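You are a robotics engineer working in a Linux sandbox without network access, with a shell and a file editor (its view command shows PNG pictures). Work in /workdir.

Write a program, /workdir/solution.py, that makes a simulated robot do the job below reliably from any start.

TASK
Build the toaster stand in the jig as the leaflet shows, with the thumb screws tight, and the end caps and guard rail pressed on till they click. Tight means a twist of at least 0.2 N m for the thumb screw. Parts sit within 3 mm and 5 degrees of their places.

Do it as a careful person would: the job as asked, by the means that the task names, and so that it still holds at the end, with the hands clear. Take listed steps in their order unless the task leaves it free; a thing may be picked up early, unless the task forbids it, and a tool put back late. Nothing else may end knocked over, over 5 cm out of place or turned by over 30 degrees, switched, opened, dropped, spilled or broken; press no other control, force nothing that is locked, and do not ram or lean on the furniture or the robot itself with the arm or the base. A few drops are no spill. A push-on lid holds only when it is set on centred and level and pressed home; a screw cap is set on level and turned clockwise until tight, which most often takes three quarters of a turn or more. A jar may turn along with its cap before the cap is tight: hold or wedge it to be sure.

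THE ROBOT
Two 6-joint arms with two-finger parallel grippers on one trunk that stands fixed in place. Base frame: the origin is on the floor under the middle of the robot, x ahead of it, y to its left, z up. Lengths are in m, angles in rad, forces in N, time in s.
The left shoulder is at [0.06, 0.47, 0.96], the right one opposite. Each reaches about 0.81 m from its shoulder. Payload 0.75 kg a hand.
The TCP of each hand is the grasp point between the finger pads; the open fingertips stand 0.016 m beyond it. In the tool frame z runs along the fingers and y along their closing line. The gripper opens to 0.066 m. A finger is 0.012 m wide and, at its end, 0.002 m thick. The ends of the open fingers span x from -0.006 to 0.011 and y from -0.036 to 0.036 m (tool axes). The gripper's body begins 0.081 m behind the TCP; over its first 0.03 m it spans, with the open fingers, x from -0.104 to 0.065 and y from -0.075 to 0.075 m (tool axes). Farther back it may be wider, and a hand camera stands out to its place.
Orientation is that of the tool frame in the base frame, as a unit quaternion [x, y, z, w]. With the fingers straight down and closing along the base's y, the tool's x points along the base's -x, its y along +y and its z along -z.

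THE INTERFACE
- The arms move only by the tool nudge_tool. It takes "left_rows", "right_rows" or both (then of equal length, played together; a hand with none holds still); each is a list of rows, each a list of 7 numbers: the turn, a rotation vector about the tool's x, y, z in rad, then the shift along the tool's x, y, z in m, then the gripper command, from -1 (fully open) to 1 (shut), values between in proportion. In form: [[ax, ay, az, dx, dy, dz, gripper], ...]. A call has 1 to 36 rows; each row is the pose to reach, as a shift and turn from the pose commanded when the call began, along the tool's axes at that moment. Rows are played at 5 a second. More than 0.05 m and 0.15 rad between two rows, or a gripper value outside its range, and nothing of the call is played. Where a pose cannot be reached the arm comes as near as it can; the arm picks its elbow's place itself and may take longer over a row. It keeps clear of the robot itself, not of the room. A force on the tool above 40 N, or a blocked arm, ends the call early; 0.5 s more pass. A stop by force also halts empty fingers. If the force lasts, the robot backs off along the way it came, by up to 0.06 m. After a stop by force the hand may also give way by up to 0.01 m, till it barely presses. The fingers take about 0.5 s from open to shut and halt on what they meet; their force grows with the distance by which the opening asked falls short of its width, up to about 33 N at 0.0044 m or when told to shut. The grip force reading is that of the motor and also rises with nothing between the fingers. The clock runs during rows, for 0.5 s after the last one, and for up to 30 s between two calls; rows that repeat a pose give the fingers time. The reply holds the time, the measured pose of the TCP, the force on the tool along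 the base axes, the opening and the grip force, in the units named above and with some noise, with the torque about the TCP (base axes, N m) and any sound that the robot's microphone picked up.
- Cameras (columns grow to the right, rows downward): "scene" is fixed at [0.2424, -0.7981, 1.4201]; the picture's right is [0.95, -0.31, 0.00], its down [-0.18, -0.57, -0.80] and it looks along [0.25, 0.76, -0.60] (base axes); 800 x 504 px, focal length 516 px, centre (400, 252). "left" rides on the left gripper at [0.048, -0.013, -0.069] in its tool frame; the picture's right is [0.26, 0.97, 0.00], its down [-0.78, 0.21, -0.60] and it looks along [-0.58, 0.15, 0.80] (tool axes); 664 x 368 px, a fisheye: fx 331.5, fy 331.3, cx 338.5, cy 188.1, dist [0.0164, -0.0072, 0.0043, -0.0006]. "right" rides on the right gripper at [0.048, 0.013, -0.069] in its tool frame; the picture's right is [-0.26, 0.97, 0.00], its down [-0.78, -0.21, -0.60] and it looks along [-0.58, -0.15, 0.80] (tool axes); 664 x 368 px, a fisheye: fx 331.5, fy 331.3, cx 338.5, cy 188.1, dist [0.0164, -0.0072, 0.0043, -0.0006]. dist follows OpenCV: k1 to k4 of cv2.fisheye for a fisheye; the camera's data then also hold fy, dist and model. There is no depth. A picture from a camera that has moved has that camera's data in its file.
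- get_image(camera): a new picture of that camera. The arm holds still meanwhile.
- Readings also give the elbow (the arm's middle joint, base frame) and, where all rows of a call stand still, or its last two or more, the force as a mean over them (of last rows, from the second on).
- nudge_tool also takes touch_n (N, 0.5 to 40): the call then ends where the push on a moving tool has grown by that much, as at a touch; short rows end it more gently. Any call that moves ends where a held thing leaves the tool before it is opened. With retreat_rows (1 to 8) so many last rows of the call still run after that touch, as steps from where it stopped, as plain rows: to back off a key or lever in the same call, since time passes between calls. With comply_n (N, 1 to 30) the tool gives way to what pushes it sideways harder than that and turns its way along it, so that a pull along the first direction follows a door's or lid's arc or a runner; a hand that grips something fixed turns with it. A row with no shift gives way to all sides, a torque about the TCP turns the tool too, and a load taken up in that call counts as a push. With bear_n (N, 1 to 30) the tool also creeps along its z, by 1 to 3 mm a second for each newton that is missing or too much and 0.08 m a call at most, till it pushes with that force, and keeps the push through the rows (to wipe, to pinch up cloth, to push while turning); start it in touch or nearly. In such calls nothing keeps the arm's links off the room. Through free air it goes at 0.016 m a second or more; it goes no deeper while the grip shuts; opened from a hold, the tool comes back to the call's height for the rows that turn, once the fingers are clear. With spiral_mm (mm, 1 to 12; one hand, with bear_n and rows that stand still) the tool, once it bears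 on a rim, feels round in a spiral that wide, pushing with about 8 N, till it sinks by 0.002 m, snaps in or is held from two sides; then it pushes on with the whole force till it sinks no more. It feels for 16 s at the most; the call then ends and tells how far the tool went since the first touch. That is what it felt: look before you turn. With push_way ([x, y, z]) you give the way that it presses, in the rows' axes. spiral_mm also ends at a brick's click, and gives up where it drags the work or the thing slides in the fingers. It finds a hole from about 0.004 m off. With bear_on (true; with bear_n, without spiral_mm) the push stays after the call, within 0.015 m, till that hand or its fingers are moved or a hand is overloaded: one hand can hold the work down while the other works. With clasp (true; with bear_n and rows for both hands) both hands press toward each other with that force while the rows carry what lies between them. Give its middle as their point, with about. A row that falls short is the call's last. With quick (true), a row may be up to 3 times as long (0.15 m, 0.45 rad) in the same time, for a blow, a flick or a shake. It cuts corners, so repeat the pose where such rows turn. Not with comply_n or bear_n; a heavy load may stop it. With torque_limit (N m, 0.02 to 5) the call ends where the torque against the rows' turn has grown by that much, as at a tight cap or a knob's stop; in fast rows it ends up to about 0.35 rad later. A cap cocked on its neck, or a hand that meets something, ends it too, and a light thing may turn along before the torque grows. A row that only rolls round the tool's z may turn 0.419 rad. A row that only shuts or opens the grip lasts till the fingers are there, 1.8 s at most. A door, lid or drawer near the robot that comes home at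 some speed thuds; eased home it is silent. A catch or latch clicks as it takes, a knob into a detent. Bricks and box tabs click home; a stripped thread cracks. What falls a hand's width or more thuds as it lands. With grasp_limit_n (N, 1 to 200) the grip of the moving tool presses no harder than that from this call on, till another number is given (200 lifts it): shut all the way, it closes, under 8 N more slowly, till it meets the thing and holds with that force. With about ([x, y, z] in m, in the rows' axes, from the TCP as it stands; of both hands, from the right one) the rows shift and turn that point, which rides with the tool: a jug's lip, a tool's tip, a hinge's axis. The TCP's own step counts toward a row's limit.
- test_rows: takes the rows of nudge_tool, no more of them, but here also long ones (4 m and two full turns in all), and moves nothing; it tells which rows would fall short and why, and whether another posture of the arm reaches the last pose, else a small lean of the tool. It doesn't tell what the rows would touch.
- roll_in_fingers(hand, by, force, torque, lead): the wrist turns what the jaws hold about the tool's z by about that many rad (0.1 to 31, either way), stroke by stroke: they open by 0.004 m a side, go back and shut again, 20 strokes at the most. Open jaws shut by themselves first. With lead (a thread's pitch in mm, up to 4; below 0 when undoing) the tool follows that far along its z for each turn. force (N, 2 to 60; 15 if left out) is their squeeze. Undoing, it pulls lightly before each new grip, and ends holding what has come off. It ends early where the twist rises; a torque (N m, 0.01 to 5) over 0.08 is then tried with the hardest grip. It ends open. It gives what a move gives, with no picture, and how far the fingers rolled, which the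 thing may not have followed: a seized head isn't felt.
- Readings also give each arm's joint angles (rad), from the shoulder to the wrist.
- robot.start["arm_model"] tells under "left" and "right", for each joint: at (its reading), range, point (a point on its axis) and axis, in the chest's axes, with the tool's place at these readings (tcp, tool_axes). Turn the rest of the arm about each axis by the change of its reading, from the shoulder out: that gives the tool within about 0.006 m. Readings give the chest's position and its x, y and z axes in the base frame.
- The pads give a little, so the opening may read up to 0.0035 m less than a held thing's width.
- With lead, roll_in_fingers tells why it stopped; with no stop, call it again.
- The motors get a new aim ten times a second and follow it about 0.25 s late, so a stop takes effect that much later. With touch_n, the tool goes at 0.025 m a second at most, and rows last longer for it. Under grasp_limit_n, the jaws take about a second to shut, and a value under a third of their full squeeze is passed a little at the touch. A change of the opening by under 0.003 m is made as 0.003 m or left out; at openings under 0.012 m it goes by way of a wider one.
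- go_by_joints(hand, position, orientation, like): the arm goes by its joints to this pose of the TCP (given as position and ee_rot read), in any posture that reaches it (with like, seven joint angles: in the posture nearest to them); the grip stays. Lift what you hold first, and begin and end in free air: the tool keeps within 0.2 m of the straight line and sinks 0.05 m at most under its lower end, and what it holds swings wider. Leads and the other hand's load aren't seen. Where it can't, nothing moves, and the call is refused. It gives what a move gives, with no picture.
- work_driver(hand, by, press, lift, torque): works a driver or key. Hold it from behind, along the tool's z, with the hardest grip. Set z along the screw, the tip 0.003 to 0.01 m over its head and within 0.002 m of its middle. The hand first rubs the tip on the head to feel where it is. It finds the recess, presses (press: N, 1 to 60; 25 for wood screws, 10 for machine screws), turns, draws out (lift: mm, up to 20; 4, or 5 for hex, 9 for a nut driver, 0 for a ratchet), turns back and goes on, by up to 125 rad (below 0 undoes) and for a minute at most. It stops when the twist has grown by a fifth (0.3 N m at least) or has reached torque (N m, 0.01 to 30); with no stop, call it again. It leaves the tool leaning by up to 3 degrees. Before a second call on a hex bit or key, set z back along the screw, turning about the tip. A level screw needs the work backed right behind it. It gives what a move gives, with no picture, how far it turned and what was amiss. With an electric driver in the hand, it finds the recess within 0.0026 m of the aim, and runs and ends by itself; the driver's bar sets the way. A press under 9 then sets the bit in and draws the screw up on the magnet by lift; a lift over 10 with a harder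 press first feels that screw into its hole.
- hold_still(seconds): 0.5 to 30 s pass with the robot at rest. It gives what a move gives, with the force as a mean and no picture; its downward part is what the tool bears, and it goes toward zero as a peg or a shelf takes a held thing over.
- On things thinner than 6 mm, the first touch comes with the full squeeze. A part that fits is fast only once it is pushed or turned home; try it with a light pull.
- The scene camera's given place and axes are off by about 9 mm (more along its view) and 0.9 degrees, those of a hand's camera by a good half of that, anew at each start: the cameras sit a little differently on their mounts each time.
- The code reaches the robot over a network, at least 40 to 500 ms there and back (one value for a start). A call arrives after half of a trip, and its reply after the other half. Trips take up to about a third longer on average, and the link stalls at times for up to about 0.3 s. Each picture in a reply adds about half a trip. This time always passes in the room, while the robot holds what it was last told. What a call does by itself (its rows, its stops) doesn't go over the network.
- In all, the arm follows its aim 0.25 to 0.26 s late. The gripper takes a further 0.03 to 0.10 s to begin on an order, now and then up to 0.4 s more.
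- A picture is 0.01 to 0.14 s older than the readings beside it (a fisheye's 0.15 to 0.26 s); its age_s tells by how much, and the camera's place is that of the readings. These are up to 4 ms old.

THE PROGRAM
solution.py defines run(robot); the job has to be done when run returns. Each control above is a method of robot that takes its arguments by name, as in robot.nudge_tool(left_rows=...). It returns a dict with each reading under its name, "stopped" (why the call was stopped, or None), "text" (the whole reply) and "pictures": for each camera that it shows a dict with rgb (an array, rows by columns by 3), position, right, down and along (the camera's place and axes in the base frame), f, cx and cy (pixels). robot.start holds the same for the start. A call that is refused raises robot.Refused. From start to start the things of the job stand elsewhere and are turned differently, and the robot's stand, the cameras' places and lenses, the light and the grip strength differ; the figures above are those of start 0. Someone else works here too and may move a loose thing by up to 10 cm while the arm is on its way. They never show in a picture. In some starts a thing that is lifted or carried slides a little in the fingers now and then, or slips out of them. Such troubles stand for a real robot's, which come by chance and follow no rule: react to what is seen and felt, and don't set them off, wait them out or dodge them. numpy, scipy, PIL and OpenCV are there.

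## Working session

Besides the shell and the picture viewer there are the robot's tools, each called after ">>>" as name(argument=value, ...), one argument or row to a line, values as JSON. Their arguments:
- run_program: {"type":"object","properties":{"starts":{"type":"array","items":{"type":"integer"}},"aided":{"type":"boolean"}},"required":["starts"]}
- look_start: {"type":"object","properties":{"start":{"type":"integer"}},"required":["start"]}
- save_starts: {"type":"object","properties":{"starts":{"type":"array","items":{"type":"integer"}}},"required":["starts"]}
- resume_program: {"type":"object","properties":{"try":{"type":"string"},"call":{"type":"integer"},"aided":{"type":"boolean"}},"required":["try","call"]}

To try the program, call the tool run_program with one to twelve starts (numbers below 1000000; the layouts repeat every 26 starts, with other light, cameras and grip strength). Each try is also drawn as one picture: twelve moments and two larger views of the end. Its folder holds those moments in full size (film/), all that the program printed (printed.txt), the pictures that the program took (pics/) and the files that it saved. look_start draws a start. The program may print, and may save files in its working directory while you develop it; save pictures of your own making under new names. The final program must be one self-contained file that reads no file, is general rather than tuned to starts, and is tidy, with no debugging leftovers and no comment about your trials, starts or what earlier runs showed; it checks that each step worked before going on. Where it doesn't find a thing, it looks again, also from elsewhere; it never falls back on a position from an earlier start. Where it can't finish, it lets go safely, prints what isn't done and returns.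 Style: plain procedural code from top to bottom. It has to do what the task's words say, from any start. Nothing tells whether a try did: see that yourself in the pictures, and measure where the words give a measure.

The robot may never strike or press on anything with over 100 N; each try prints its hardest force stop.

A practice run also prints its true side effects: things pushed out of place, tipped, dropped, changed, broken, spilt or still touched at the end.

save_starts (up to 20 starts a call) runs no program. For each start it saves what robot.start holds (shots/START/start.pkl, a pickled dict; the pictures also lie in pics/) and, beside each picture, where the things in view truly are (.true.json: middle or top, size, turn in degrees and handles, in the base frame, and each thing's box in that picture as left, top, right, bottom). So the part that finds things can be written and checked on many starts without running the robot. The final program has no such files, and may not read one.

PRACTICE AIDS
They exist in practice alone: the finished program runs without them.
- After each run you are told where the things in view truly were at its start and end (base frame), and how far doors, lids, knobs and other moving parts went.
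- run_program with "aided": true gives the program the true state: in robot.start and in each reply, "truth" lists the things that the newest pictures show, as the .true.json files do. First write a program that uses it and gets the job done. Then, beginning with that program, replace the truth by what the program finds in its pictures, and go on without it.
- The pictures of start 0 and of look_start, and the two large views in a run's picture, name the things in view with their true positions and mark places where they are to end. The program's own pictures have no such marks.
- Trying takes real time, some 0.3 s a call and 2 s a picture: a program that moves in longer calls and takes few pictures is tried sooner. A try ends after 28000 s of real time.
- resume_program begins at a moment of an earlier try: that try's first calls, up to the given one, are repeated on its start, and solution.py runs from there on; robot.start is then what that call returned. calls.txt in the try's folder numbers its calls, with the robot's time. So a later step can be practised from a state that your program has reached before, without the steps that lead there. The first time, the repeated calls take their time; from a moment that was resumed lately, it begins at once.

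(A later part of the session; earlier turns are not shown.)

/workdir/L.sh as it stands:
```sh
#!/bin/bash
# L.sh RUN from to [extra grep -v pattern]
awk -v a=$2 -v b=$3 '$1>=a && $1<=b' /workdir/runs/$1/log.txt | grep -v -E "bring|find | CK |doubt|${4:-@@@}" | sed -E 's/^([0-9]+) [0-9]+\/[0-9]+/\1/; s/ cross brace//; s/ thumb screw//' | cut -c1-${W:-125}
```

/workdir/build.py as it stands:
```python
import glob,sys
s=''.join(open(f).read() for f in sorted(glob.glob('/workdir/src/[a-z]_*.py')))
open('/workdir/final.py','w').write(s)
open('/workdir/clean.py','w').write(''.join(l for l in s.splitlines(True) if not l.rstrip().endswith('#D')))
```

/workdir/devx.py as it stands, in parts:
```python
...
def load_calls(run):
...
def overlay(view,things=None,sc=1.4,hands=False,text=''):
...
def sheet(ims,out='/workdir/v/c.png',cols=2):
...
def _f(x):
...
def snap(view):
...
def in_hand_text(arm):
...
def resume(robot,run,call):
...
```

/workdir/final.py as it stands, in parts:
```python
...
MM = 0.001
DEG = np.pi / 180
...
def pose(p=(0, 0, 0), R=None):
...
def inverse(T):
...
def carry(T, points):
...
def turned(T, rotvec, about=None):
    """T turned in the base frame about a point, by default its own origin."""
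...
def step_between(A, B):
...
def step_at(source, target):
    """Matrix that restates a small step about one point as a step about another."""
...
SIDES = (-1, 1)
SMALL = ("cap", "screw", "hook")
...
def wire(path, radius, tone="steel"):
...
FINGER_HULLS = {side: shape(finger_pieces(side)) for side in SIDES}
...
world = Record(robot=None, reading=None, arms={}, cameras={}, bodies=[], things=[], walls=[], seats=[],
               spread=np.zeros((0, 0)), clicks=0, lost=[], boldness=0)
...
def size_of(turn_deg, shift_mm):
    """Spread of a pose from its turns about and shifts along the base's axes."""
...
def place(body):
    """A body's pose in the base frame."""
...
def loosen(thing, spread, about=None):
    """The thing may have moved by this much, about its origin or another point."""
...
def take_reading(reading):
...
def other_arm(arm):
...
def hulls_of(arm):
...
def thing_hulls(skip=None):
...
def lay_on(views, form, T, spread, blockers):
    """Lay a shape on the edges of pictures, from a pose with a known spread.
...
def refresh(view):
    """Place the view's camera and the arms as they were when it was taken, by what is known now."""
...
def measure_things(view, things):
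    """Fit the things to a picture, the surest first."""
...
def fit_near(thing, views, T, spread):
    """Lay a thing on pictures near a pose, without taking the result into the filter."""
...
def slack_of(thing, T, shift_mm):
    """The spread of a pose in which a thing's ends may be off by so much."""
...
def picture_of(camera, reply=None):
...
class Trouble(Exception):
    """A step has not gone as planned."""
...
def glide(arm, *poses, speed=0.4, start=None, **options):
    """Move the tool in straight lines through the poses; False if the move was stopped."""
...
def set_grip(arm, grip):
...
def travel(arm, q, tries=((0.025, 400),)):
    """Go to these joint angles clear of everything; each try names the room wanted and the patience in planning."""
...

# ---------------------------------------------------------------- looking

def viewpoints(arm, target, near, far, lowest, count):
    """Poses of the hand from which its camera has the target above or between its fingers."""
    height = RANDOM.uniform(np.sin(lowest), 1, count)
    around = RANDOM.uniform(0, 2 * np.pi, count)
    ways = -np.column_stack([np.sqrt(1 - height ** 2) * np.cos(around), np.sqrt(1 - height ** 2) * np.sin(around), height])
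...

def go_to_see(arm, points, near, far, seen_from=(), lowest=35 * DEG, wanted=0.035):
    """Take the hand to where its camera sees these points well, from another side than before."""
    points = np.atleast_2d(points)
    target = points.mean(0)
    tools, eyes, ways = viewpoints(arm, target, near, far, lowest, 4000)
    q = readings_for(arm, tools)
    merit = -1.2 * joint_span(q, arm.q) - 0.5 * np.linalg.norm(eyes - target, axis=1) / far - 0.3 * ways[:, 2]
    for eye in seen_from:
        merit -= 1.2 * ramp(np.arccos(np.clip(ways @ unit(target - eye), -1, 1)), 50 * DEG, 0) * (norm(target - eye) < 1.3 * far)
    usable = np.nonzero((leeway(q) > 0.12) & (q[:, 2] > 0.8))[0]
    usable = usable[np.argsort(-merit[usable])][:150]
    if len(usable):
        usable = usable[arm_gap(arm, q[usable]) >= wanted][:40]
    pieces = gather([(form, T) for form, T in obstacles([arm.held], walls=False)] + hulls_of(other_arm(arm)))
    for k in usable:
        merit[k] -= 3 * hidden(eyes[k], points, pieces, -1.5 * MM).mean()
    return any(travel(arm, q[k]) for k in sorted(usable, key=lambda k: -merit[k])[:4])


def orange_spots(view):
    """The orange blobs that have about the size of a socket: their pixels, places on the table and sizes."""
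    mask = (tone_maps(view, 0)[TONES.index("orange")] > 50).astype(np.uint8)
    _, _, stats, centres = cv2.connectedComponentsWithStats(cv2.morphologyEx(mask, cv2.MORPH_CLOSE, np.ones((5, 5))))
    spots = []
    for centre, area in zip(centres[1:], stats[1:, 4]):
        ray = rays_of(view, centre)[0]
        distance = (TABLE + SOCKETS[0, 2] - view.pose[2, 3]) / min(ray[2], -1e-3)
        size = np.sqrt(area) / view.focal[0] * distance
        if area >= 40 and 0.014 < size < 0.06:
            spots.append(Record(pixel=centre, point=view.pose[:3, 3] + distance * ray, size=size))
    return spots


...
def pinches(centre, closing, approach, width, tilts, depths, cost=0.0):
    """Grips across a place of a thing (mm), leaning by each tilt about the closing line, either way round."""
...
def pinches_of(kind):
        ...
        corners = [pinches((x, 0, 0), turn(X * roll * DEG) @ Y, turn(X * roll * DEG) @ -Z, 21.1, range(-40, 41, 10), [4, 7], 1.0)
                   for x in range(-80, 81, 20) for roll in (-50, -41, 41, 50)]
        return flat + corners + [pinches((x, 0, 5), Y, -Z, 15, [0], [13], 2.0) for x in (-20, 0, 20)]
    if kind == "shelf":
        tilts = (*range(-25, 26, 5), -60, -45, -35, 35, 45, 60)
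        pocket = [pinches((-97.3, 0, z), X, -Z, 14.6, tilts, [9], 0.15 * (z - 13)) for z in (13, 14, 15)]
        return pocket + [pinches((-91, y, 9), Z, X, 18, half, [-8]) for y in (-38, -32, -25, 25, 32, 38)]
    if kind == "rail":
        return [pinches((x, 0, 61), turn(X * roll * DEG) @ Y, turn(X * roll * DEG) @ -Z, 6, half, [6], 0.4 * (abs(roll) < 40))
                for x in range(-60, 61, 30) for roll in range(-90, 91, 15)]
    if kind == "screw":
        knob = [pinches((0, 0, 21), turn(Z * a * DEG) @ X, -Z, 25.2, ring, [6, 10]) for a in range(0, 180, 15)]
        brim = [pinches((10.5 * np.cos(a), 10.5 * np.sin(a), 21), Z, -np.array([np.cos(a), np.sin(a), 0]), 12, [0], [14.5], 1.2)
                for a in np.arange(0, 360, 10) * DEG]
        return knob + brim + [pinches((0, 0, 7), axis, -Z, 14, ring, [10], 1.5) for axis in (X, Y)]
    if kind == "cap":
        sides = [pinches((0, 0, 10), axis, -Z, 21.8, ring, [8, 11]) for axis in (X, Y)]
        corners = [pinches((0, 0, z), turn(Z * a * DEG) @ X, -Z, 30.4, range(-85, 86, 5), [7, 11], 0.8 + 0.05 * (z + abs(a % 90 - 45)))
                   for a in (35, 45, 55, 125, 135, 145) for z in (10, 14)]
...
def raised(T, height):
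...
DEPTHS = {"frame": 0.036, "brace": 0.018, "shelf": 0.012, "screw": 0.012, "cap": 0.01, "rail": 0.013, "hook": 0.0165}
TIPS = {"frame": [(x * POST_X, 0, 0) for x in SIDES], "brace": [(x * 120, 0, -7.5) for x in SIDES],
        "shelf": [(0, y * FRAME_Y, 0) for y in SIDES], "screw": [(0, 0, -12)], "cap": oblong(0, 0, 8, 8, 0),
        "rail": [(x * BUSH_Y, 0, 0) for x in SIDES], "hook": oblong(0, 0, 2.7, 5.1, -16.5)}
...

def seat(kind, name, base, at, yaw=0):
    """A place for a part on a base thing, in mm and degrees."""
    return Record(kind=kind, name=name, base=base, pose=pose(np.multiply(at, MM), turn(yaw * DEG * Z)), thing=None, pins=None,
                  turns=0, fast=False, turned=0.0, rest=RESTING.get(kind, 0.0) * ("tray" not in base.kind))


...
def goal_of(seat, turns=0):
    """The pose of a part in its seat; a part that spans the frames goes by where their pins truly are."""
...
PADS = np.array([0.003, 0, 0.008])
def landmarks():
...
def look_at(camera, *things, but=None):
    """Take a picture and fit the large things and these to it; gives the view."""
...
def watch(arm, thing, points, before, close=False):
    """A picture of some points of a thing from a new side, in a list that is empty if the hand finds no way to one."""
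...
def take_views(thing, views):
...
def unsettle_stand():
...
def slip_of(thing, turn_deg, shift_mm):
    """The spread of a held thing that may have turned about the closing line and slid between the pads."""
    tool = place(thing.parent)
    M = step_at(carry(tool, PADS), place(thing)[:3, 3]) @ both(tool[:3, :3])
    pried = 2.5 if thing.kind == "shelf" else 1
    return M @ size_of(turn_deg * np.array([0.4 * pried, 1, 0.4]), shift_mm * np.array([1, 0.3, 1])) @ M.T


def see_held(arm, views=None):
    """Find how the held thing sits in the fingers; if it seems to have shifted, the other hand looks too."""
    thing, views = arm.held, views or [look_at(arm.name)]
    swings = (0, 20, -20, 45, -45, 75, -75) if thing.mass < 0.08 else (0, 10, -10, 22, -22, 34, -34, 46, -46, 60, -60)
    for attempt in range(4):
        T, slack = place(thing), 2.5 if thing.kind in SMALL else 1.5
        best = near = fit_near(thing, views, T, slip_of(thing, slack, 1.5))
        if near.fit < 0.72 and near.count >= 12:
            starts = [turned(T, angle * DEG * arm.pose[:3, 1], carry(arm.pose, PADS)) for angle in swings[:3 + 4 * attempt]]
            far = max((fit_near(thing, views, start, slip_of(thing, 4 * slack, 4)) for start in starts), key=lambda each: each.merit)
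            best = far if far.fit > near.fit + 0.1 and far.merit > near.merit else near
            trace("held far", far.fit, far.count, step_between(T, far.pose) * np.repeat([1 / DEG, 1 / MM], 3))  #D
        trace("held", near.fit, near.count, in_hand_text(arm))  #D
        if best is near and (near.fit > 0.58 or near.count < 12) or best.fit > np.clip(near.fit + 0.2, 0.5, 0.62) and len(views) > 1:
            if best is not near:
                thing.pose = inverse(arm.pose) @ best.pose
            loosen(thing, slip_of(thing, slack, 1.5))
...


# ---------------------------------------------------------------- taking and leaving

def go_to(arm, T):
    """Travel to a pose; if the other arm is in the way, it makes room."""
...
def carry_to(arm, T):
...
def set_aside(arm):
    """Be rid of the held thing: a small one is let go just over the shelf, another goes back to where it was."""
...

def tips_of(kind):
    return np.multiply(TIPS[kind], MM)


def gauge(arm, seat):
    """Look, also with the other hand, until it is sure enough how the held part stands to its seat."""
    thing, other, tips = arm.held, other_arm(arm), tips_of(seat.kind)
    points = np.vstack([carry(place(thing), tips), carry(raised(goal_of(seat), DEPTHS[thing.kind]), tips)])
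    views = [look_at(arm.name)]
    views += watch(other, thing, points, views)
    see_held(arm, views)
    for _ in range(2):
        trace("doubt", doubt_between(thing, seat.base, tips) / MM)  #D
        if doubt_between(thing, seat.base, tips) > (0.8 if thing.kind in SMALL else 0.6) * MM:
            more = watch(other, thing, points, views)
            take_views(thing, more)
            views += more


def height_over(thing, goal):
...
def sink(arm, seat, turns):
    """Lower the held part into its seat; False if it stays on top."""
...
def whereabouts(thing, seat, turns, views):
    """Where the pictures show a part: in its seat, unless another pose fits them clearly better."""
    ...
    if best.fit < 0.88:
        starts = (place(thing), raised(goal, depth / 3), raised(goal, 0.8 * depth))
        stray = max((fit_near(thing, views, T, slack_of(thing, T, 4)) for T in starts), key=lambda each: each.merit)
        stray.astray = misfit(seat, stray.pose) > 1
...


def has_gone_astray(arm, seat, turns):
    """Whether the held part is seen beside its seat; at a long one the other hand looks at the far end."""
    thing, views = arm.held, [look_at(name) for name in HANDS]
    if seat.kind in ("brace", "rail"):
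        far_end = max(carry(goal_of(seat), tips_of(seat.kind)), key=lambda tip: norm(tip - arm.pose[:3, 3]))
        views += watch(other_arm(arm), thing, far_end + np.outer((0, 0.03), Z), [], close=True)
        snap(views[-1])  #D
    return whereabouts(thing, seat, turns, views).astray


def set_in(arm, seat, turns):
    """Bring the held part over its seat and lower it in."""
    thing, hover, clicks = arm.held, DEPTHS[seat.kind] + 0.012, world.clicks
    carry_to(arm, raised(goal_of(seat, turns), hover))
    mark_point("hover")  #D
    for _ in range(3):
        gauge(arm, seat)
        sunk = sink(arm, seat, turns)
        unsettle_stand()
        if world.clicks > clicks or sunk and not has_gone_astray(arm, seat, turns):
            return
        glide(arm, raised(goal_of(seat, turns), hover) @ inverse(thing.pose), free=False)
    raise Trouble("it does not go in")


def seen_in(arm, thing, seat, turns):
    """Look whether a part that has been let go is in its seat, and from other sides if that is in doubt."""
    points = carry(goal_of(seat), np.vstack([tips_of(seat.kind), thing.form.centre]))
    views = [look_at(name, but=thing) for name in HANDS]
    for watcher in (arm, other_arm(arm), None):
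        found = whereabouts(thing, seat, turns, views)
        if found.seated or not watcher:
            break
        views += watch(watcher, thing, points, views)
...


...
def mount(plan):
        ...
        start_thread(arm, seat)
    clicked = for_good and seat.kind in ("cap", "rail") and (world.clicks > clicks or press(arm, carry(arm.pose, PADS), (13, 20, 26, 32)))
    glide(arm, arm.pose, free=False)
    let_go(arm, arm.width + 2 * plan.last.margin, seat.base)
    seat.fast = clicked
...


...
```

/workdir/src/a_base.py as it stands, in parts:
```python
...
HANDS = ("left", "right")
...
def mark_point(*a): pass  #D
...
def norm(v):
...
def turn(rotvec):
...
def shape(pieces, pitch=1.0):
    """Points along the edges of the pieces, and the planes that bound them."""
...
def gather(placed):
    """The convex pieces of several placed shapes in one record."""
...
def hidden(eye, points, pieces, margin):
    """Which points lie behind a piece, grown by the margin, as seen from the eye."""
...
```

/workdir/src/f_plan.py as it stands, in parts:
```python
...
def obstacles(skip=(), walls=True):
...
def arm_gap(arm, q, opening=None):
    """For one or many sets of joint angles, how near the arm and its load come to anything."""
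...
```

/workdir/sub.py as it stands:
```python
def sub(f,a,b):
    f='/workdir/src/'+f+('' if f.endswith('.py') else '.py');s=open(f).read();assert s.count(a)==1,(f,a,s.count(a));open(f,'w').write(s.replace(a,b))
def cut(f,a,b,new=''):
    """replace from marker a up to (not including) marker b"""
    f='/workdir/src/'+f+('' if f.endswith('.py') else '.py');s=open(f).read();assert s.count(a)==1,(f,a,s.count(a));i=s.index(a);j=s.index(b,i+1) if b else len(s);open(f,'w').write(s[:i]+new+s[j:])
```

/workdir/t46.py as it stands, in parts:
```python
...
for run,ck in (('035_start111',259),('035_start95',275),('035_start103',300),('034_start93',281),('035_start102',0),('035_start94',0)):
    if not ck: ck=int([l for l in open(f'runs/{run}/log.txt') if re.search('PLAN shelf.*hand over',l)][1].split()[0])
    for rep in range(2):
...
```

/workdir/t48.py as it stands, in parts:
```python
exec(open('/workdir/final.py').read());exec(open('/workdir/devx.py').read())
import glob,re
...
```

```bash
cd /workdir; cat >> devx.py <<'EOF'
_CALLS={}
def replay(run,ck,upto,kind=None,fit=True):
    """offline: resume checkpoint, replay readings, gather views (landmarks fitted)"""
    resume(None,run,ck)
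    if run not in _CALLS: _CALLS.clear();_CALLS[run]=load_calls(run)
    C=_CALLS[run];views={}
    for i in range(ck+1,upto+1):
        k,kw,r=C[i]
        if k=='get_image':
            v=picture_of(kw['camera'],r);views[i]=v
            if fit: measure_things(v,[t for t in landmarks() if t.kind!=kind or t.done])
        else: take_reading(r)
    return views
EOF
cat > t49.py <<'EOF'
exec(open('/workdir/final.py').read());exec(open('/workdir/devx.py').read())
def trace(*a): pass
import re
for run in sys.argv[1:]:
    L=open(f'runs/{run}/log.txt').read().split('\n');a=[i for i,l in enumerate(L) if 'CK rail' in l][0]
    ck=[int(l.split()[0]) for l in L[a:] if 'CK hover' in l][0];end=[int(l.split()[0]) for l in L[a:] if ' sink ' in l][0]
    br=[int(l.split()[0]) for l in L[a:] if ' bring ' in l and int(l.split()[0])>ck][0]
    V=replay(run,ck,br-1);arm=[a for a in world.arms.values() if a.held][0];th=arm.held;T=place(th);views=list(V.values())
    tips=tips_of('rail');print(run,list(V),[v.camera for v in views])
    ims=[]
    for lab,sp in (('near',slip_of(th,1.5,1.5)),('far',slip_of(th,6,4)),('far',slip_of(th,6,4)),('iso',slack_of(th,T,5)),('iso',slack_of(th,T,5))):
        f=fit_near(th,views,T,sp);per=[lay_on([v],th.form,f.pose,slack_of(th,f.pose,.4),thing_hulls(th))[2:] for v in views]
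        s=step_between(T,f.pose);print(lab,'%.2f'%f.fit,f.count,_f(T[:3,:3].T@s[:3]/DEG),'tips',_f((carry(f.pose,tips)-carry(T,tips))[:,:2]/MM),_f(per))
    th.pose=inverse(arm.pose)@f.pose
    sheet([overlay(v,[th],1.2,text=str(i)) for i,v in V.items()],out=f'v/r_{run[-3:]}.png')
EOF
python t49.py 035_start96 035_start101 034_start89 034_start91 035_start99 035_start94
```

```text
035_start96 [1090, 1092, 1095, 1097] ['left', 'right', 'right', 'right']
near 0.73 383.0 [0.5 0.6 0.3] tips [-1.8 1.5 -0.7 1.5] ((0.73 93) (0.78 117) (0.67 129) (0.80 44))
far 0.74 384.0 [2.7 1.0 0.8] tips [-0.8 2.4 2.1 2.5] ((0.72 94) (0.80 117) (0.69 131) (0.77 42))
far 0.75 385.0 [2.0 0.9 0.6] tips [-1.1 2.1 1.2 2.2] ((0.73 94) (0.79 117) (0.71 132) (0.78 42))
iso 0.74 385.0 [2.1 0.9 0.8] tips [-1.3 2.2 1.4 2.3] ((0.74 94) (0.79 117) (0.68 132) (0.78 42))
iso 0.75 386.0 [2.3 0.9 0.7] tips [-1.0 2.2 1.5 2.3] ((0.75 95) (0.79 117) (0.70 132) (0.78 42))
035_start101 [933, 935, 938, 940] ['left', 'right', 'right', 'right']
near 0.66 332.0 [0.1 -1.1 -1.4] tips [-0.3 -1.4 -5.2 -1.4] ((0.55 86) (0.76 111) (0.61 75) (0.68 60))
far 0.70 321.0 [1.4 1.0 0.6] tips [-5.6 2.0 -3.4 2.1] ((0.63 78) (0.72 116) (0.59 69) (0.85 58))
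far 0.70 324.0 [0.3 1.0 0.9] tips [-7.4 2.4 -4.4 2.6] ((0.67 81) (0.70 115) (0.57 70) (0.88 58))
iso 0.69 322.0 [0.5 1.0 0.8] tips [-7.1 2.3 -4.3 2.5] ((0.66 81) (0.69 115) (0.59 68) (0.87 58))
iso 0.70 323.0 [2.0 0.9 0.5] tips [-4.9 2.2 -3.2 2.3] ((0.63 78) (0.72 116) (0.60 69) (0.86 58))
034_start89 [997, 999, 1001, 1004] ['left', 'right', 'right', 'right']
near 0.81 375.0 [0.3 1.3 0.6] tips [-0.7 0.9 1.3 1.1] ((0.72 79) (0.89 105) (0.68 106) (0.96 85))
far 0.80 375.0 [1.0 1.3 0.7] tips [-0.2 1.1 2.2 1.2] ((0.69 79) (0.89 104) (0.67 106) (0.96 86))
far 0.81 377.0 [2.6 1.4 0.8] tips [1.0 1.2 4.0 1.3] ((0.72 80) (0.88 105) (0.67 105) (0.96 86))
iso 0.81 376.0 [1.8 1.4 0.8] tips [0.4 1.2 3.1 1.3] ((0.71 79) (0.89 105) (0.66 105) (0.96 86))
iso 0.81 376.0 [2.6 1.4 0.9] tips [0.8 1.3 4.0 1.5] ((0.72 79) (0.89 105) (0.67 105) (0.96 86))
034_start91 [900, 902, 905, 907] ['left', 'right', 'right', 'right']
near 0.82 336.0 [0.4 -0.5 2.2] tips [-2.2 0.4 5.4 0.6] ((0.68 76) (0.83 105) (0.89 94) (0.86 61))
far 0.82 331.0 [0.6 0.2 1.3] tips [0.8 1.5 5.5 1.6] ((0.93 73) (0.88 107) (0.80 95) (0.56 56))
far 0.82 338.0 [0.3 0.4 1.5] tips [-0.1 0.4 5.3 0.5] ((0.95 74) (0.86 111) (0.83 95) (0.53 58))
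iso 0.86 345.0 [1.0 1.3 2.6] tips [-3.5 1.5 5.7 1.8] ((0.90 81) (0.83 107) (0.89 93) (0.81 64))
iso 0.86 344.0 [0.9 1.2 2.5] tips [-3.2 1.5 5.6 1.8] ((0.91 80) (0.84 108) (0.88 93) (0.81 63))
035_start99 [1015, 1017, 1019, 1021] ['left', 'right', 'right', 'right']
near 0.85 425.0 [2.0 3.1 1.0] tips [-2.4 3.9 1.3 4.3] ((0.79 79) (0.94 129) (0.88 103) (0.77 114))
far 0.85 427.0 [3.1 3.1 0.9] tips [-1.4 3.9 2.0 4.3] ((0.79 78) (0.93 129) (0.89 105) (0.76 115))
far 0.85 427.0 [3.0 3.1 0.9] tips [-1.5 3.9 2.0 4.3] ((0.79 78) (0.93 129) (0.89 105) (0.77 115))
iso 0.85 427.0 [3.0 3.1 0.9] tips [-1.4 3.9 2.0 4.3] ((0.79 78) (0.94 129) (0.89 105) (0.76 115))
iso 0.85 425.0 [3.0 3.1 0.9] tips [-1.7 3.8 2.0 4.2] ((0.75 77) (0.94 129) (0.89 105) (0.76 114))
035_start94 [964, 966, 969, 972] ['right', 'left', 'left', 'left']
near 0.82 293.0 [-1.3 0.6 0.0] tips [-2.3 2.0 -2.2 2.0] ((0.82 58) (0.85 53) (0.71 84) (0.89 98))
far 0.81 295.0 [-2.2 0.6 -0.0] tips [-3.1 2.3 -3.3 2.3] ((0.78 58) (0.84 54) (0.71 86) (0.89 97))
far 0.81 295.0 [-2.1 0.6 -0.0] tips [-3.0 2.2 -3.1 2.3] ((0.81 58) (0.84 54) (0.71 86) (0.89 97))
iso 0.79 290.0 [0.5 0.6 0.2] tips [-2.7 2.5 -2.1 2.5] ((0.94 50) (0.82 57) (0.60 86) (0.86 97))
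iso 0.81 296.0 [-2.3 0.5 0.0] tips [-3.2 2.3 -3.3 2.3] ((0.80 58) (0.84 55) (0.70 86) (0.90 97))
```

View /workdir/v/r_101.png

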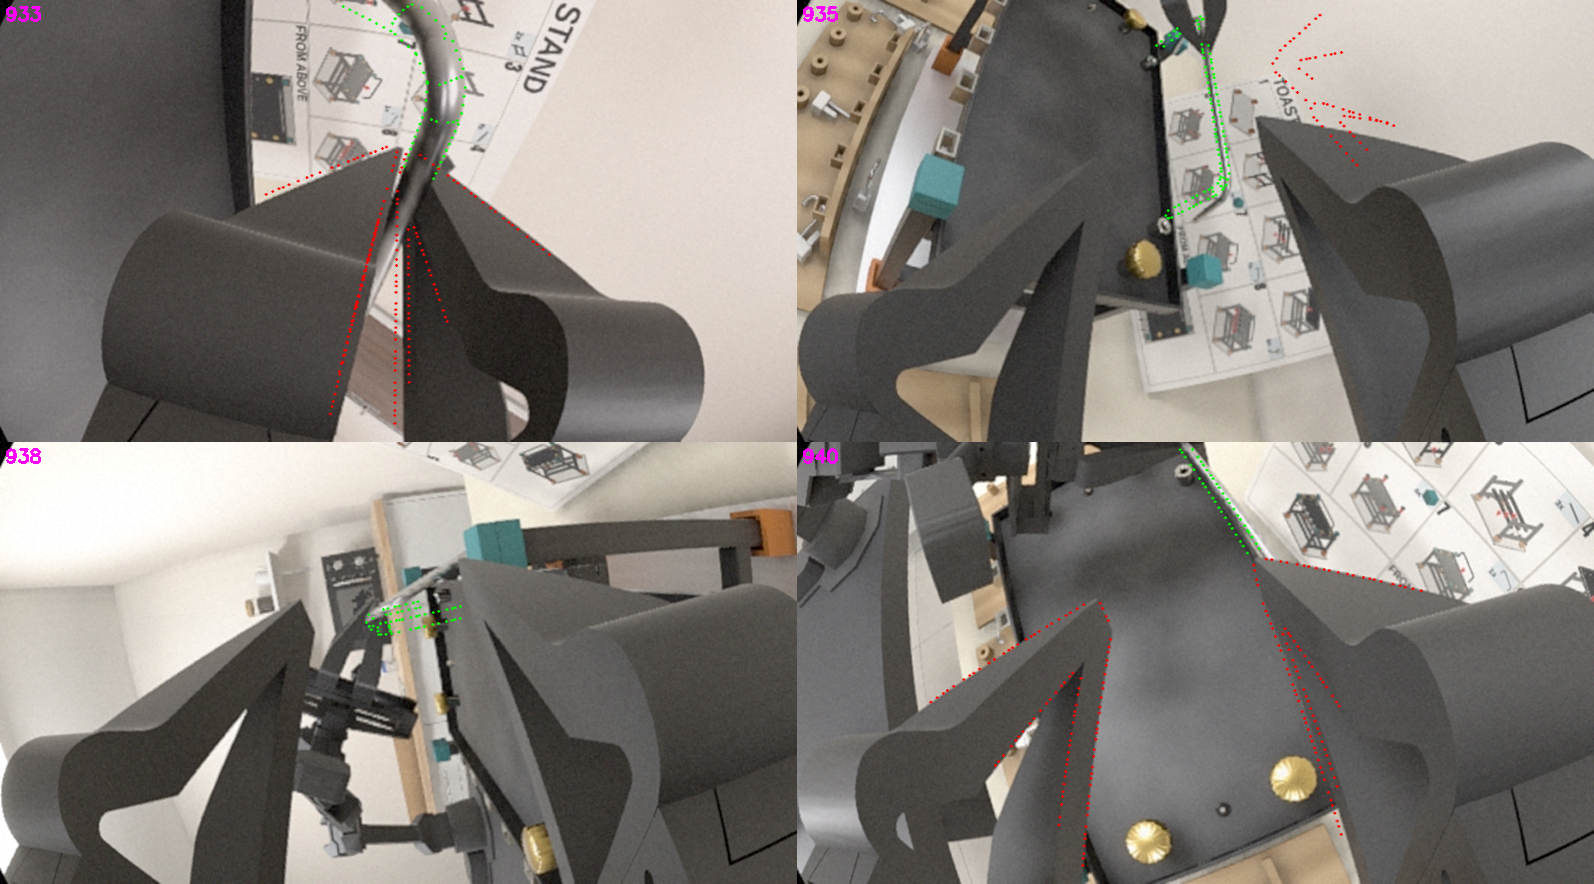

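```bash
cd /workdir; cat > t50.py <<'EOF'
exec(open('/workdir/final.py').read());exec(open('/workdir/devx.py').read())
def trace(*a): pass
import re
for run in sys.argv[1:]:
    L=open(f'runs/{run}/log.txt').read().split('\n');a=[i for i,l in enumerate(L) if 'CK rail' in l][0]
    ck=[int(l.split()[0]) for l in L[a:] if 'CK hover' in l][0]
    br=[int(l.split()[0]) for l in L[a:] if ' bring ' in l and int(l.split()[0])>ck][0]
    V=replay(run,ck,br-1);arm=[a for a in world.arms.values() if a.held][0];th=arm.held;T=place(th);views=list(V.values())
    tips=tips_of('rail');print(run,list(V),[v.camera for v in views])
    R=[];t0=time.time();P=carry(arm.pose,PADS)
    for roll,piv in itertools.product((-16,-8,0,8,16),(-12,-6,0,6,12)):
        S=turned(turned(T,roll*DEG*T[:3,0],P),piv*DEG*arm.pose[:3,1],P)
        M=step_at(P,S[:3,3]);f=fit_near(th,views,S,M@size_of(3,2.5)@M.T);R.append(f)
    print(time.time()-t0)
    R.sort(key=lambda f:-f.merit)
    for f in R[:5]+R[12:13]:
        per=[lay_on([v],th.form,f.pose,slack_of(th,f.pose,.4),thing_hulls(th))[2:] for v in views]
        s=step_between(T,f.pose);print('%.2f'%f.fit,f.count,_f(T[:3,:3].T@s[:3]/DEG),'tips',_f((carry(f.pose,tips)-carry(T,tips))[:,:2]/MM),_f(per))
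    th.pose=inverse(arm.pose)@R[0].pose
    ims=[]
    for i,v in V.items(): refresh(v);ims.append(overlay(v,[th],1.2,text=str(i)))
    sheet(ims,out=f'v/r_{run[-3:]}.png')
EOF
python t50.py 035_start96 035_start101 034_start89 034_start91
```

```text
035_start96 [1090, 1092, 1095, 1097] ['left', 'right', 'right', 'right']
1.6304740905761719
0.76 381.0 [4.0 1.0 0.9] tips [0.2 2.6 3.4 2.7] ((0.75 95) (0.81 115) (0.69 129) (0.80 42))
0.75 384.0 [2.7 0.8 0.7] tips [-0.7 2.2 1.9 2.3] ((0.74 96) (0.80 116) (0.69 130) (0.81 42))
0.75 383.0 [-0.1 0.8 0.5] tips [-2.9 1.7 -1.0 1.7] ((0.73 95) (0.81 116) (0.70 129) (0.79 43))
0.75 385.0 [2.2 0.8 0.7] tips [-1.2 2.2 1.4 2.2] ((0.74 94) (0.79 117) (0.70 132) (0.78 42))
0.75 383.0 [0.9 0.9 0.6] tips [-2.1 1.9 0.1 1.9] ((0.74 93) (0.80 116) (0.70 131) (0.79 43))
0.66 401.0 [-10.1 0.3 -0.5] tips [-10.3 -1.9 -12.1 -1.9] ((0.70 102) (0.66 121) (0.59 136) (0.80 42))
035_start101 [933, 935, 938, 940] ['left', 'right', 'right', 'right']
1.5474889278411865
0.74 301.0 [19.4 2.2 3.6] tips [13.7 4.8 27.3 5.6] ((0.66 83) (0.83 111) (0.79 49) (0.65 58))
0.67 322.0 [-8.8 3.2 4.7] tips [-14.9 3.1 0.7 4.5] ((0.59 82) (0.75 112) (0.66 67) (0.65 62))
0.68 313.0 [16.7 -1.4 0.7] tips [14.9 -1.9 16.8 -1.9] ((0.52 71) (0.78 111) (0.72 74) (0.65 57))
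0.66 334.0 [-14.9 3.8 5.4] tips [-18.8 3.0 -1.8 4.8] ((0.55 89) (0.74 114) (0.68 68) (0.65 63))
0.67 324.0 [11.3 -1.5 0.8] tips [8.8 -4.0 11.0 -4.0] ((0.49 79) (0.77 112) (0.69 73) (0.67 60))
0.63 335.0 [-6.8 -1.0 -2.9] tips [-6.8 -0.6 -16.7 -0.5] ((0.54 75) (0.75 111) (0.55 84) (0.63 65))
034_start89 [997, 999, 1001, 1004] ['left', 'right', 'right', 'right']
1.6009647846221924
0.83 397.0 [6.6 1.4 -0.3] tips [4.3 1.2 3.5 1.3] ((0.77 91) (0.82 105) (0.80 119) (0.95 82))
0.82 399.0 [4.8 1.5 0.1] tips [1.2 2.1 1.8 2.2] ((0.73 90) (0.77 105) (0.84 121) (0.94 83))
0.81 374.0 [3.0 1.4 0.8] tips [1.3 1.2 4.3 1.3] ((0.72 80) (0.88 105) (0.68 104) (0.96 86))
0.81 375.0 [2.6 1.4 0.8] tips [1.0 1.2 3.9 1.3] ((0.72 80) (0.89 105) (0.67 105) (0.97 86))
0.81 376.0 [2.2 1.4 0.9] tips [0.6 1.2 3.6 1.4] ((0.72 81) (0.88 105) (0.67 105) (0.97 86))
0.80 366.0 [3.9 1.5 0.9] tips [1.9 1.3 5.4 1.5] ((0.75 81) (0.86 102) (0.68 101) (0.96 84))
034_start91 [900, 902, 905, 907] ['left', 'right', 'right', 'right']
1.508584976196289
0.86 343.0 [1.4 1.3 2.6] tips [-3.0 2.7 6.0 3.0] ((0.92 82) (0.84 107) (0.89 93) (0.79 61))
0.86 345.0 [1.1 1.2 2.6] tips [-3.3 1.5 5.8 1.8] ((0.90 81) (0.83 107) (0.89 93) (0.81 64))
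0.83 325.0 [7.5 1.5 2.5] tips [3.3 2.2 12.4 2.5] ((0.91 85) (0.82 104) (0.82 77) (0.77 59))
0.80 341.0 [-1.5 0.8 2.1] tips [-2.4 1.7 5.1 1.9] ((0.89 75) (0.89 112) (0.76 96) (0.59 58))
0.82 323.0 [13.0 1.8 2.6] tips [8.6 3.9 18.4 4.2] ((0.90 86) (0.83 101) (0.75 81) (0.81 55))
0.76 324.0 [7.8 -2.0 1.0] tips [7.3 -0.5 10.5 -0.3] ((0.69 77) (0.78 100) (0.75 84) (0.85 63))
```

```bash
cd /workdir; cp -r src src_bak7; cat > e2.py <<'EOF'
exec(open('sub.py').read())
sub('h_look','''def go_to_see(arm, points, near, far, seen_from=(), lowest=35 * DEG, wanted=0.035):
    """Take the hand to where its camera sees these points well, from another side than before."""''','''def in_sight(arm, tools, points):
    """For poses of the open hand, the share of some points that are in its camera's picture and clear of its fingers."""
    camera = world.cameras[arm.name].pose
    local = (points - tools[:, None, :3, 3]) @ tools[:, :3, :3]
    fingers = gather([(FINGER_HULLS[side], pose((0, side * 0.4875 * WIDE_OPEN, 0))) for side in SIDES])
    clear = ~hidden(camera[:3, 3], local.reshape(-1, 3), fingers, 3 * MM).reshape(local.shape[:2])
    ahead = carry(inverse(camera), local)
    return (clear & (abs(ahead[..., :2]) < ahead[..., 2:] * (1, 0.5)).all(-1)).mean(1)


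def go_to_see(arm, points, near, far, seen_from=(), lowest=35 * DEG):
    """Take the hand to where its camera sees these points well, from another side than before, and open it."""''')
cut('h_look','''    usable = usable[np.argsort(-merit[usable])][:150]''','''

def orange_spots''','''    if len(usable):
        merit[usable] += 3 * in_sight(arm, tools[usable], points)
        usable = usable[np.argsort(-merit[usable])][:150]
        usable = usable[arm_gap(arm, q[usable], WIDE_OPEN) >= 0.03][:40]
    pieces = gather([(form, T) for form, T in obstacles([arm.held], walls=False)] + hulls_of(other_arm(arm)))
    for k in usable:
        merit[k] -= 3 * hidden(eyes[k], points, pieces, -1.5 * MM).mean()
    arrived = any(travel(arm, q[k]) for k in sorted(usable, key=lambda k: -merit[k])[:4])
    if arrived and arm.grip > -1:
        set_grip(arm, -1.0)
    return arrived
''')
sub('h_look','''# ---------------------------------------------------------------- looking

''','''# ---------------------------------------------------------------- looking

WIDE_OPEN = 0.066


''')
cut('l_hands','def see_held(','''

# ---------------------------------------------------------------- taking and leaving''','''def shifts_in_hand(arm, attempt):
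    """Poses into which the held thing may have swung about the closing line; a rail also rolls about its wire."""
    thing, T, pads = arm.held, place(arm.held), carry(arm.pose, PADS)
    swings = (0, 20, -20, 45, -45, 75, -75) if thing.kind in SMALL else (0, 10, -10, 22, -22, 34, -34, 46, -46, 60, -60)
    rolls = (0, 8, -8, 17, -17, 27, -27, 38, -38) if thing.kind == "rail" else (0,)
    return [turned(turned(T, roll * DEG * T[:3, 0], pads), swing * DEG * arm.pose[:3, 1], pads)
            for swing in swings[:3 + 4 * attempt] for roll in rolls]


def see_held(arm, views=None):
    """Find how the held thing sits in the fingers; if it seems to have shifted, the other hand looks too."""
    thing, views = arm.held, views or [look_at(arm.name)]
    for attempt in range(4):
        T, slack, rolls = place(thing), 2.5 if thing.kind in SMALL else 1.5, thing.kind == "rail" and len(views) > 2
        best = near = fit_near(thing, views, T, slip_of(thing, slack, 1.5))
        if near.fit < (0.9 if rolls else 0.72) and near.count >= 12:
            fits = [fit_near(thing, views, start, slip_of(thing, 4 * slack, 4)) for start in shifts_in_hand(arm, attempt)]
            far = max(fits, key=lambda each: each.merit)
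            best = far if far.fit > near.fit + (0.015 if rolls else 0.1) and far.merit > near.merit else near
            trace("held far", far.fit, far.count, step_between(T, far.pose) * np.repeat([1 / DEG, 1 / MM], 3))  #D
        trace("held", near.fit, near.count, in_hand_text(arm))  #D
        if rolls:
            sure = best.fit > 0.8 - 0.05 * attempt
        else:
            sure = near.fit > 0.58 or near.count < 12 if best is near else best.fit > np.clip(near.fit + 0.2, 0.5, 0.62) and len(views) > 1
        if sure:
            if best is not near or rolls:
                thing.pose = inverse(arm.pose) @ best.pose
            loosen(thing, slack_of(thing, best.pose, 1.2) if rolls else slip_of(thing, slack, 1.5))
            return take_views(thing, views)
        for view in views[-1:]: snap(view)  #D
        if attempt < 3:
            points = ends_of("rail", T)[attempt % 2] if thing.kind == "rail" else carry(arm.pose, PADS)
            views = views + watch(other_arm(arm), thing, points, views, close=thing.kind == "rail")
    if thing.kind in SMALL:
        set_aside(arm)
    raise Trouble("it has shifted in the fingers")
''')
sub('l_hands','''    pried = 2.5 if thing.kind == "shelf" else 1
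''','''    pried = 2.5 if thing.kind in ("shelf", "rail") else 1
''')
cut('l_hands','def tips_of(','def gauge(','''''')
sub('k_seats','''def seat(kind, name''','''def tips_of(kind):
    return np.multiply(TIPS[kind], MM)


def ends_of(kind, T):
    """For each tip of a long part at a pose, some points from there upward."""
    return [tip + np.outer((0.005, 0.02, 0.04), Z) for tip in carry(T, tips_of(kind))]


def seat(kind, name''')
sub('l_hands','''    views += watch(other, thing, points, views)
    see_held(arm, views)
    for _ in range(2):
''','''    views += watch(other, thing, points, views)
    if seat.kind == "rail":
        for end in ends_of("rail", raised(goal_of(seat), DEPTHS["rail"])) * 2:
            views += watch(other, thing, end, views, close=True)
    see_held(arm, views)
    for _ in range(2):
''')
sub('l_hands','''        starts = (place(thing), raised(goal, depth / 3), raised(goal, 0.8 * depth))
''','''        starts = [place(thing), raised(goal, depth / 3), raised(goal, 0.8 * depth)]
        if seat.kind == "rail":
            for side, tip in itertools.product(SIDES, carry(goal, tips_of("rail"))):
                starts += [turned(goal, side * 3 * DEG * Z, tip), turned(goal, side * 10 * DEG * goal[:3, 0], tip + 0.061 * Z)]
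''')
cut('l_hands','def has_gone_astray(','def seen_in(','''def has_gone_astray(arm, seat, turns):
    """Whether the held part is seen beside its seat; the other hand looks at a brace's far end and at both of the rail's."""
    thing, views = arm.held, [look_at(name) for name in HANDS]
    ends = sorted(ends_of(seat.kind, goal_of(seat)), key=lambda end: -norm(end[0] - arm.pose[:3, 3]))
    for end in ends[:{"brace": 1, "rail": 2}.get(seat.kind, 0)]:
        views += watch(other_arm(arm), thing, end, [], close=True)
        snap(views[-1])  #D
    return whereabouts(thing, seat, turns, views).astray


def lift_off(arm, seat, turns):
    """Raise the held part till it is clear of its seat."""
    glide(arm, raised(arm.pose, DEPTHS[seat.kind] + 0.012 - height_over(arm.held, goal_of(seat, turns))), free=False)


def set_in(arm, seat, turns):
    """Bring the held part over its seat and lower it in."""
    thing, clicks, planned = arm.held, world.clicks, arm.held.pose
    carry_to(arm, raised(goal_of(seat, turns), DEPTHS[seat.kind] + 0.012))
    mark_point("hover")  #D
    for _ in range(3):
        gauge(arm, seat)
        if norm(step_between(planned, thing.pose)[:3]) > (15 if thing.kind in SMALL else 8) * DEG:
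            raise Trouble("it has turned in the fingers")
        sunk = sink(arm, seat, turns)
        unsettle_stand()
        if world.clicks > clicks or sunk and not has_gone_astray(arm, seat, turns):
            return
        lift_off(arm, seat, turns)
    raise Trouble("it does not go in")


''')
sub('z_job','''(13, 20, 26, 32)))
    glide(arm, arm.pose, free=False)
''','''(8, 14, 20, 26, 32)))
    if seat.kind == "rail" and not clicked and has_gone_astray(arm, seat, turns):
        lift_off(arm, seat, turns)
        raise Trouble("it has slid off its bushes")
    glide(arm, arm.pose, free=False)
''')
sub('j_grasp','''        return [pinches((x, 0, 61), turn(X * roll * DEG) @ Y, turn(X * roll * DEG) @ -Z, 6, half, [6], 0.4 * (abs(roll) < 40))
                for x in range(-60, 61, 30) for roll in range(-90, 91, 15)]
''','''        return [pinches((x, 0, 61), turn(X * roll * DEG) @ Y, turn(X * roll * DEG) @ -Z, 6, half, [6, 14],
                        0.4 * (abs(roll) < 40) + (x / 80) ** 2) for x in range(-60, 61, 30) for roll in range(-90, 91, 15)]
''')
EOF
python e2.py && python build.py && sed -n 55,60p src/a_base.py && sed -n 230,254p src/a_base.py; grep -n "go_to_see(" src/*.py | cut -c1-150
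```

```text
def inverse(T):
    return np.linalg.inv(T)


def carry(T, points):
    return np.asarray(points, float) @ T[:3, :3].T + T[:3, 3]
def joined(*records):
    return Record(**{name: np.concatenate([getattr(record, name) for record in records]) for name in vars(records[0])})


def crossings(eye, rays, length, pieces, margin):
    """How far each ray goes before it enters a piece, grown by the margin; its length if it enters none."""
    to = pieces.middles - eye
    along = rays @ to.T
    reach = pieces.radii + max(margin, 0) * 3
    near = ((to ** 2).sum(1) - along ** 2 < reach ** 2) & (along - reach < length[:, None]) & (along > -reach)
    i, k = np.nonzero(near)
    room = (pieces.planes[..., 3] + margin - pieces.planes[..., :3] @ eye)[k]
    rate = np.einsum("nfc,nc->nf", pieces.planes[k, :, :3], rays[i])
    at = room / np.where(np.abs(rate) < 1e-9, 1e-9, rate)
    enter = np.where(rate <= -1e-9, at, 0).max(1)
    leave = np.where(rate > -1e-9, at, 9).min(1)
    out = length.copy()
    np.minimum.at(out, i[enter < leave], enter[enter < leave])
    return out


def hidden(eye, points, pieces, margin):
    """Which points lie behind a piece, grown by the margin, as seen from the eye."""
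    length = np.linalg.norm(points - eye, axis=1)
    return crossings(eye, unit(points - eye), length, pieces, margin) < length - 0.5 * MM - 2 * max(margin, 0)
src/h_look.py:32:def go_to_see(arm, points, near, far, seen_from=(), lowest=35 * DEG):
src/h_look.py:116:        if go_to_see(arm, points, near, far, [view.pose[:3, 3] for view in (*before, *views)], lowest):
src/l_hands.py:21:    if arm.held or not (go_to_see(arm, points, near, far, eyes, 10 * DEG) or go_to_see(arm, points, far, 2 * far, eyes, 10 * DEG)):
src/m_fasten.py:115:        if go_to_see(watcher, carry(goal_of(seat), (0, 0, 0.014)), 0.1, far, [carry(goal_of(seat), (0, 0, 0.2))], 10 * DEG):
```

```bash
cd /workdir; a=$(grep -m1 "CK brace" runs/035_start97/log.txt | cut -d' ' -f1); ./L.sh 035_start97 $a 9999 "view |before|shut|lifted|held|sink|wigg" | head -40; cat runs/035_start97/printed.txt | head; python tr.py 19 | grep -E "brace|jig"; echo; a=$(grep -m1 "CK brace" runs/035_start90/log.txt | cut -d' ' -f1); ./L.sh 035_start90 $a 9999 "view |before|shut|lifted|held|sink|wigg|where" | head -50;  python tr.py 12
```

```text
129 where 0.80 649.0 stray 0.80 648.0 [-0.3 0.0 -0.2 0.3 -0.8 0.4]
129 PLAN brace 12 lodge 5.43 r t15 az2 m9 [-20   0  10] -> r t15 az90 m9 [-20   0  10] front 0
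137 PLAN brace 12 lodge 5.43 r t15 az2 m5 [-19   0  11] -> r t15 az93 m9 [-19   0  11] front 0
161 PLAN brace 12 direct 3.21 r t52 az-0 m9 [-37   5   4] -> r t50 az-0 m9 [-37   5   4] back 0
173 PLAN brace 12 direct 2.93 r t51 az-0 m5 [-36   4   3] -> r t53 az-0 m9 [-36   4   3] back 0
189 where 0.85 421.0 stray 0.86 421.0 [-0.1 0.5 -0.1 1.6 -0.3 0.4]
194 PLAN brace 13 lodge 5.06 r t15 az-5 m9 [-20   0  10] -> r t15 az90 m9 [-20   0  10] front 0
203 PLAN brace 13 lodge 4.60 r t15 az-6 m5 [-19   0  10] -> r t16 az89 m9 [-19   0  10] front 0
203 no route
232 PLAN brace 13 direct 2.44 r t42 az-1 m9 [-37   5   5] -> r t41 az-0 m9 [-37   5   5] middle 0
244 PLAN brace 13 direct 2.30 r t42 az-1 m5 [-36   4   4] -> r t41 az-1 m9 [-36   4   4] middle 0
262 where 0.88 373.0 stray 0.88 374.0 [0.1 1.2 0.5 2.1 0.1 -0.2]
267 PLAN none
Not done: front cross brace, shelf step, screw step, cap step, rail step, hook step
   assembly jig [0.653, -0.14, 0.764] -90.0 0 [0.74, 0.788] {}
   cross brace [0.566, -0.447, 0.764] 0.0 0 [0.757, 0.772] {}
   cross brace [0.566, -0.403, 0.764] 0.0 0 [0.757, 0.772] {}
   cross brace [0.567, -0.359, 0.764] 0.0 0 [0.757, 0.772] {}

149 PLAN brace 12 lodge 4.66 r t15 az2 m9 [-20   0  10] -> r t15 az90 m9 [-20   0  10] front 0
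159 PLAN brace 12 lodge 4.39 r t15 az-3 m5 [-21   0  11] -> r t15 az89 m9 [-21   0  11] front 0
183 PLAN brace 12 direct 2.91 r t51 az-12 m9 [-56   5   4] -> r t51 az-13 m9 [-56   5   4] back 0
195 PLAN brace 12 direct 2.68 r t52 az-12 m5 [-55   4   3] -> r t52 az-12 m9 [-55   4   3] back 0
245 TROUBLE it is not in its seat
256 PLAN brace 13 lodge 4.71 r t15 az2 m9 [-20   0  10] -> r t15 az90 m9 [-20   0  10] front 0
265 PLAN brace 13 lodge 4.54 r t16 az-0 m5 [-19   0   9] -> r t15 az90 m9 [-19   0   9] front 0
291 PLAN brace 13 direct 3.03 r t51 az-13 m9 [-56   5   4] -> r t51 az-13 m9 [-56   5   4] back 0
304 PLAN brace 13 direct 2.83 r t52 az-13 m5 [-53   3   2] -> r t53 az-11 m9 [-53   3   2] back 0
353 follow up brace 27 0.58 0.87
357 TROUBLE it is not in its seat
366 PLAN brace 14 lodge 4.94 r t15 az2 m9 [-20   0  10] -> r t15 az90 m9 [-20   0  10] front 0
374 PLAN brace 14 lodge 4.82 r t15 az-3 m5 [-20   0  10] -> r t15 az104 m9 [-20   0  10] front 0
398 PLAN brace 14 direct 3.01 r t51 az-13 m9 [-56   5   4] -> r t51 az-13 m9 [-56   5   4] back 0
410 PLAN brace 14 direct 2.79 r t51 az-13 m5 [-55   6   4] -> r t56 az-13 m9 [-55   6   4] back 0
474 TROUBLE it does not go in
474 PLAN brace 14 direct 4.71 r t70 az0 m5 [-56  10   4] -> r t71 az0 m9 [-56  10   4] back 0
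491 !! nudge_tool stopped in row 3 (right hand): the force on the tool passed its limit at 40 N (the readings are from after 
492 !! nudge_tool stopped in row 3 (right hand): the force on the tool passed its limit at 40 N (the readings are from after 
511 !! nudge_tool stopped in row 4 (right hand): the force on the tool passed its limit at 40 N (the readings are from after 
529 TROUBLE it does not go in
529 PLAN none
537 follow up small tray 11 0.41 0.43
537 follow up brace 27 0.39 0.66
539 follow up small tray 11 0.42 0.55
539 follow up brace 27 0.38 0.88
541 follow up small tray 11 0.24 0.48
543 follow up small tray 11 0.38 0.45
543 PLAN brace 27 rake 19.49 r t40 az30 m0 [11  4 56] -> r t40 az30 m0 [11  4 56]  1
552 follow up small tray 11 0.43 nan
558 follow up small tray 11 0.33 0.43
558 PLAN brace 29 rake 19.55 r t40 az30 m0 [10  0 55] -> r t40 az30 m0 [10  0 55]  1
566 follow up small tray 11 0.43 0.55
570 follow up small tray 11 0.27 0.34
572 follow up small tray 11 0.31 0.51
572 PLAN brace 30 rake 19.54 r t40 az-0 m0 [11  7 51] -> r t40 az-0 m0 [11  7 51]  1
581 follow up small tray 11 0.32 0.55
583 follow up small tray 11 0.41 0.50
586 follow up small tray 11 0.33 0.45
588 follow up small tray 11 0.31 0.48
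588 PLAN brace 28 rake 20.60 r t50 az15 m0 [-4  5 25] -> r t50 az15 m0 [-4  5 25]  1
597 follow up small tray 11 0.26 0.41
599 follow up small tray 11 0.36 nan
604 follow up small tray 11 0.32 0.41
604 PLAN brace 33 lodge 3.89 r t5 az71 m9 [-19   0   7] -> r t15 az90 m9 [-19   0   7] front 0
607 follow up small tray 11 0.20 0.32
610 follow up small tray 11 0.20 0.58
614 follow up small tray 11 0.30 0.48
614 PLAN brace 33 lodge 3.71 r t4 az70 m5 [-18   1   6] -> r t15 az89 m9 [-18   1   6] front 0
616 follow up small tray 11 0.26 0.47
start 12 chest [0.0003, 0.0002, 0.9601] [1.0, 0.0, 0.0] cam [ 0.0179 -0.8145  1.4318] 628.1 sh [0.06, 0.47, 0.0] [0.06, -0.47, 0.0]
   assembly jig [0.653, -0.19, 0.764] -90.0 0 [0.74, 0.788] {}
   cross brace [0.568, -0.506, 0.764] 0.0 0 [0.757, 0.772] {}
   cross brace [0.568, -0.462, 0.764] 0.0 0 [0.757, 0.772] {}
   cross brace [0.568, -0.418, 0.764] 0.0 0 [0.757, 0.772] {}
   end cap [0.411, -0.222, 0.758] -90.0 0 [0.749, 0.767] {}
   guard rail [0.564, 0.255, 0.781] -1.0 0 [0.749, 0.813] {}
   side frame [0.568, -0.625, 0.851] 90.0 0 [0.749, 0.954] {}
   side frame [0.568, -0.56, 0.851] 90.0 0 [0.749, 0.954] {}
   steel shelf [0.563, 0.112, 0.77] -1.0 0 [0.761, 0.779] {}
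   thumb screw [0.411, -0.083, 0.77] -90.0 0 [0.751, 0.79] {}
   thumb screw [0.456, -0.053, 0.758] -43.0 69 [0.734, 0.782] {}
   utensil hook [0.462, -0.355, 0.754] 119.0 82 [0.743, 0.765] {}
   utensil hook [0.445, -0.212, 0.754] 35.0 83 [0.744, 0.765] {}
   utensil hook [0.52, -0.203, 0.768] -5.0 180 [0.74, 0.797] {}
   utensil hook [0.468, -0.14, 0.784] -90.0 2 [0.755, 0.813] {}
   utensil hook [0.519, -0.103, 0.768] -104.0 180 [0.74, 0.797] {}
```

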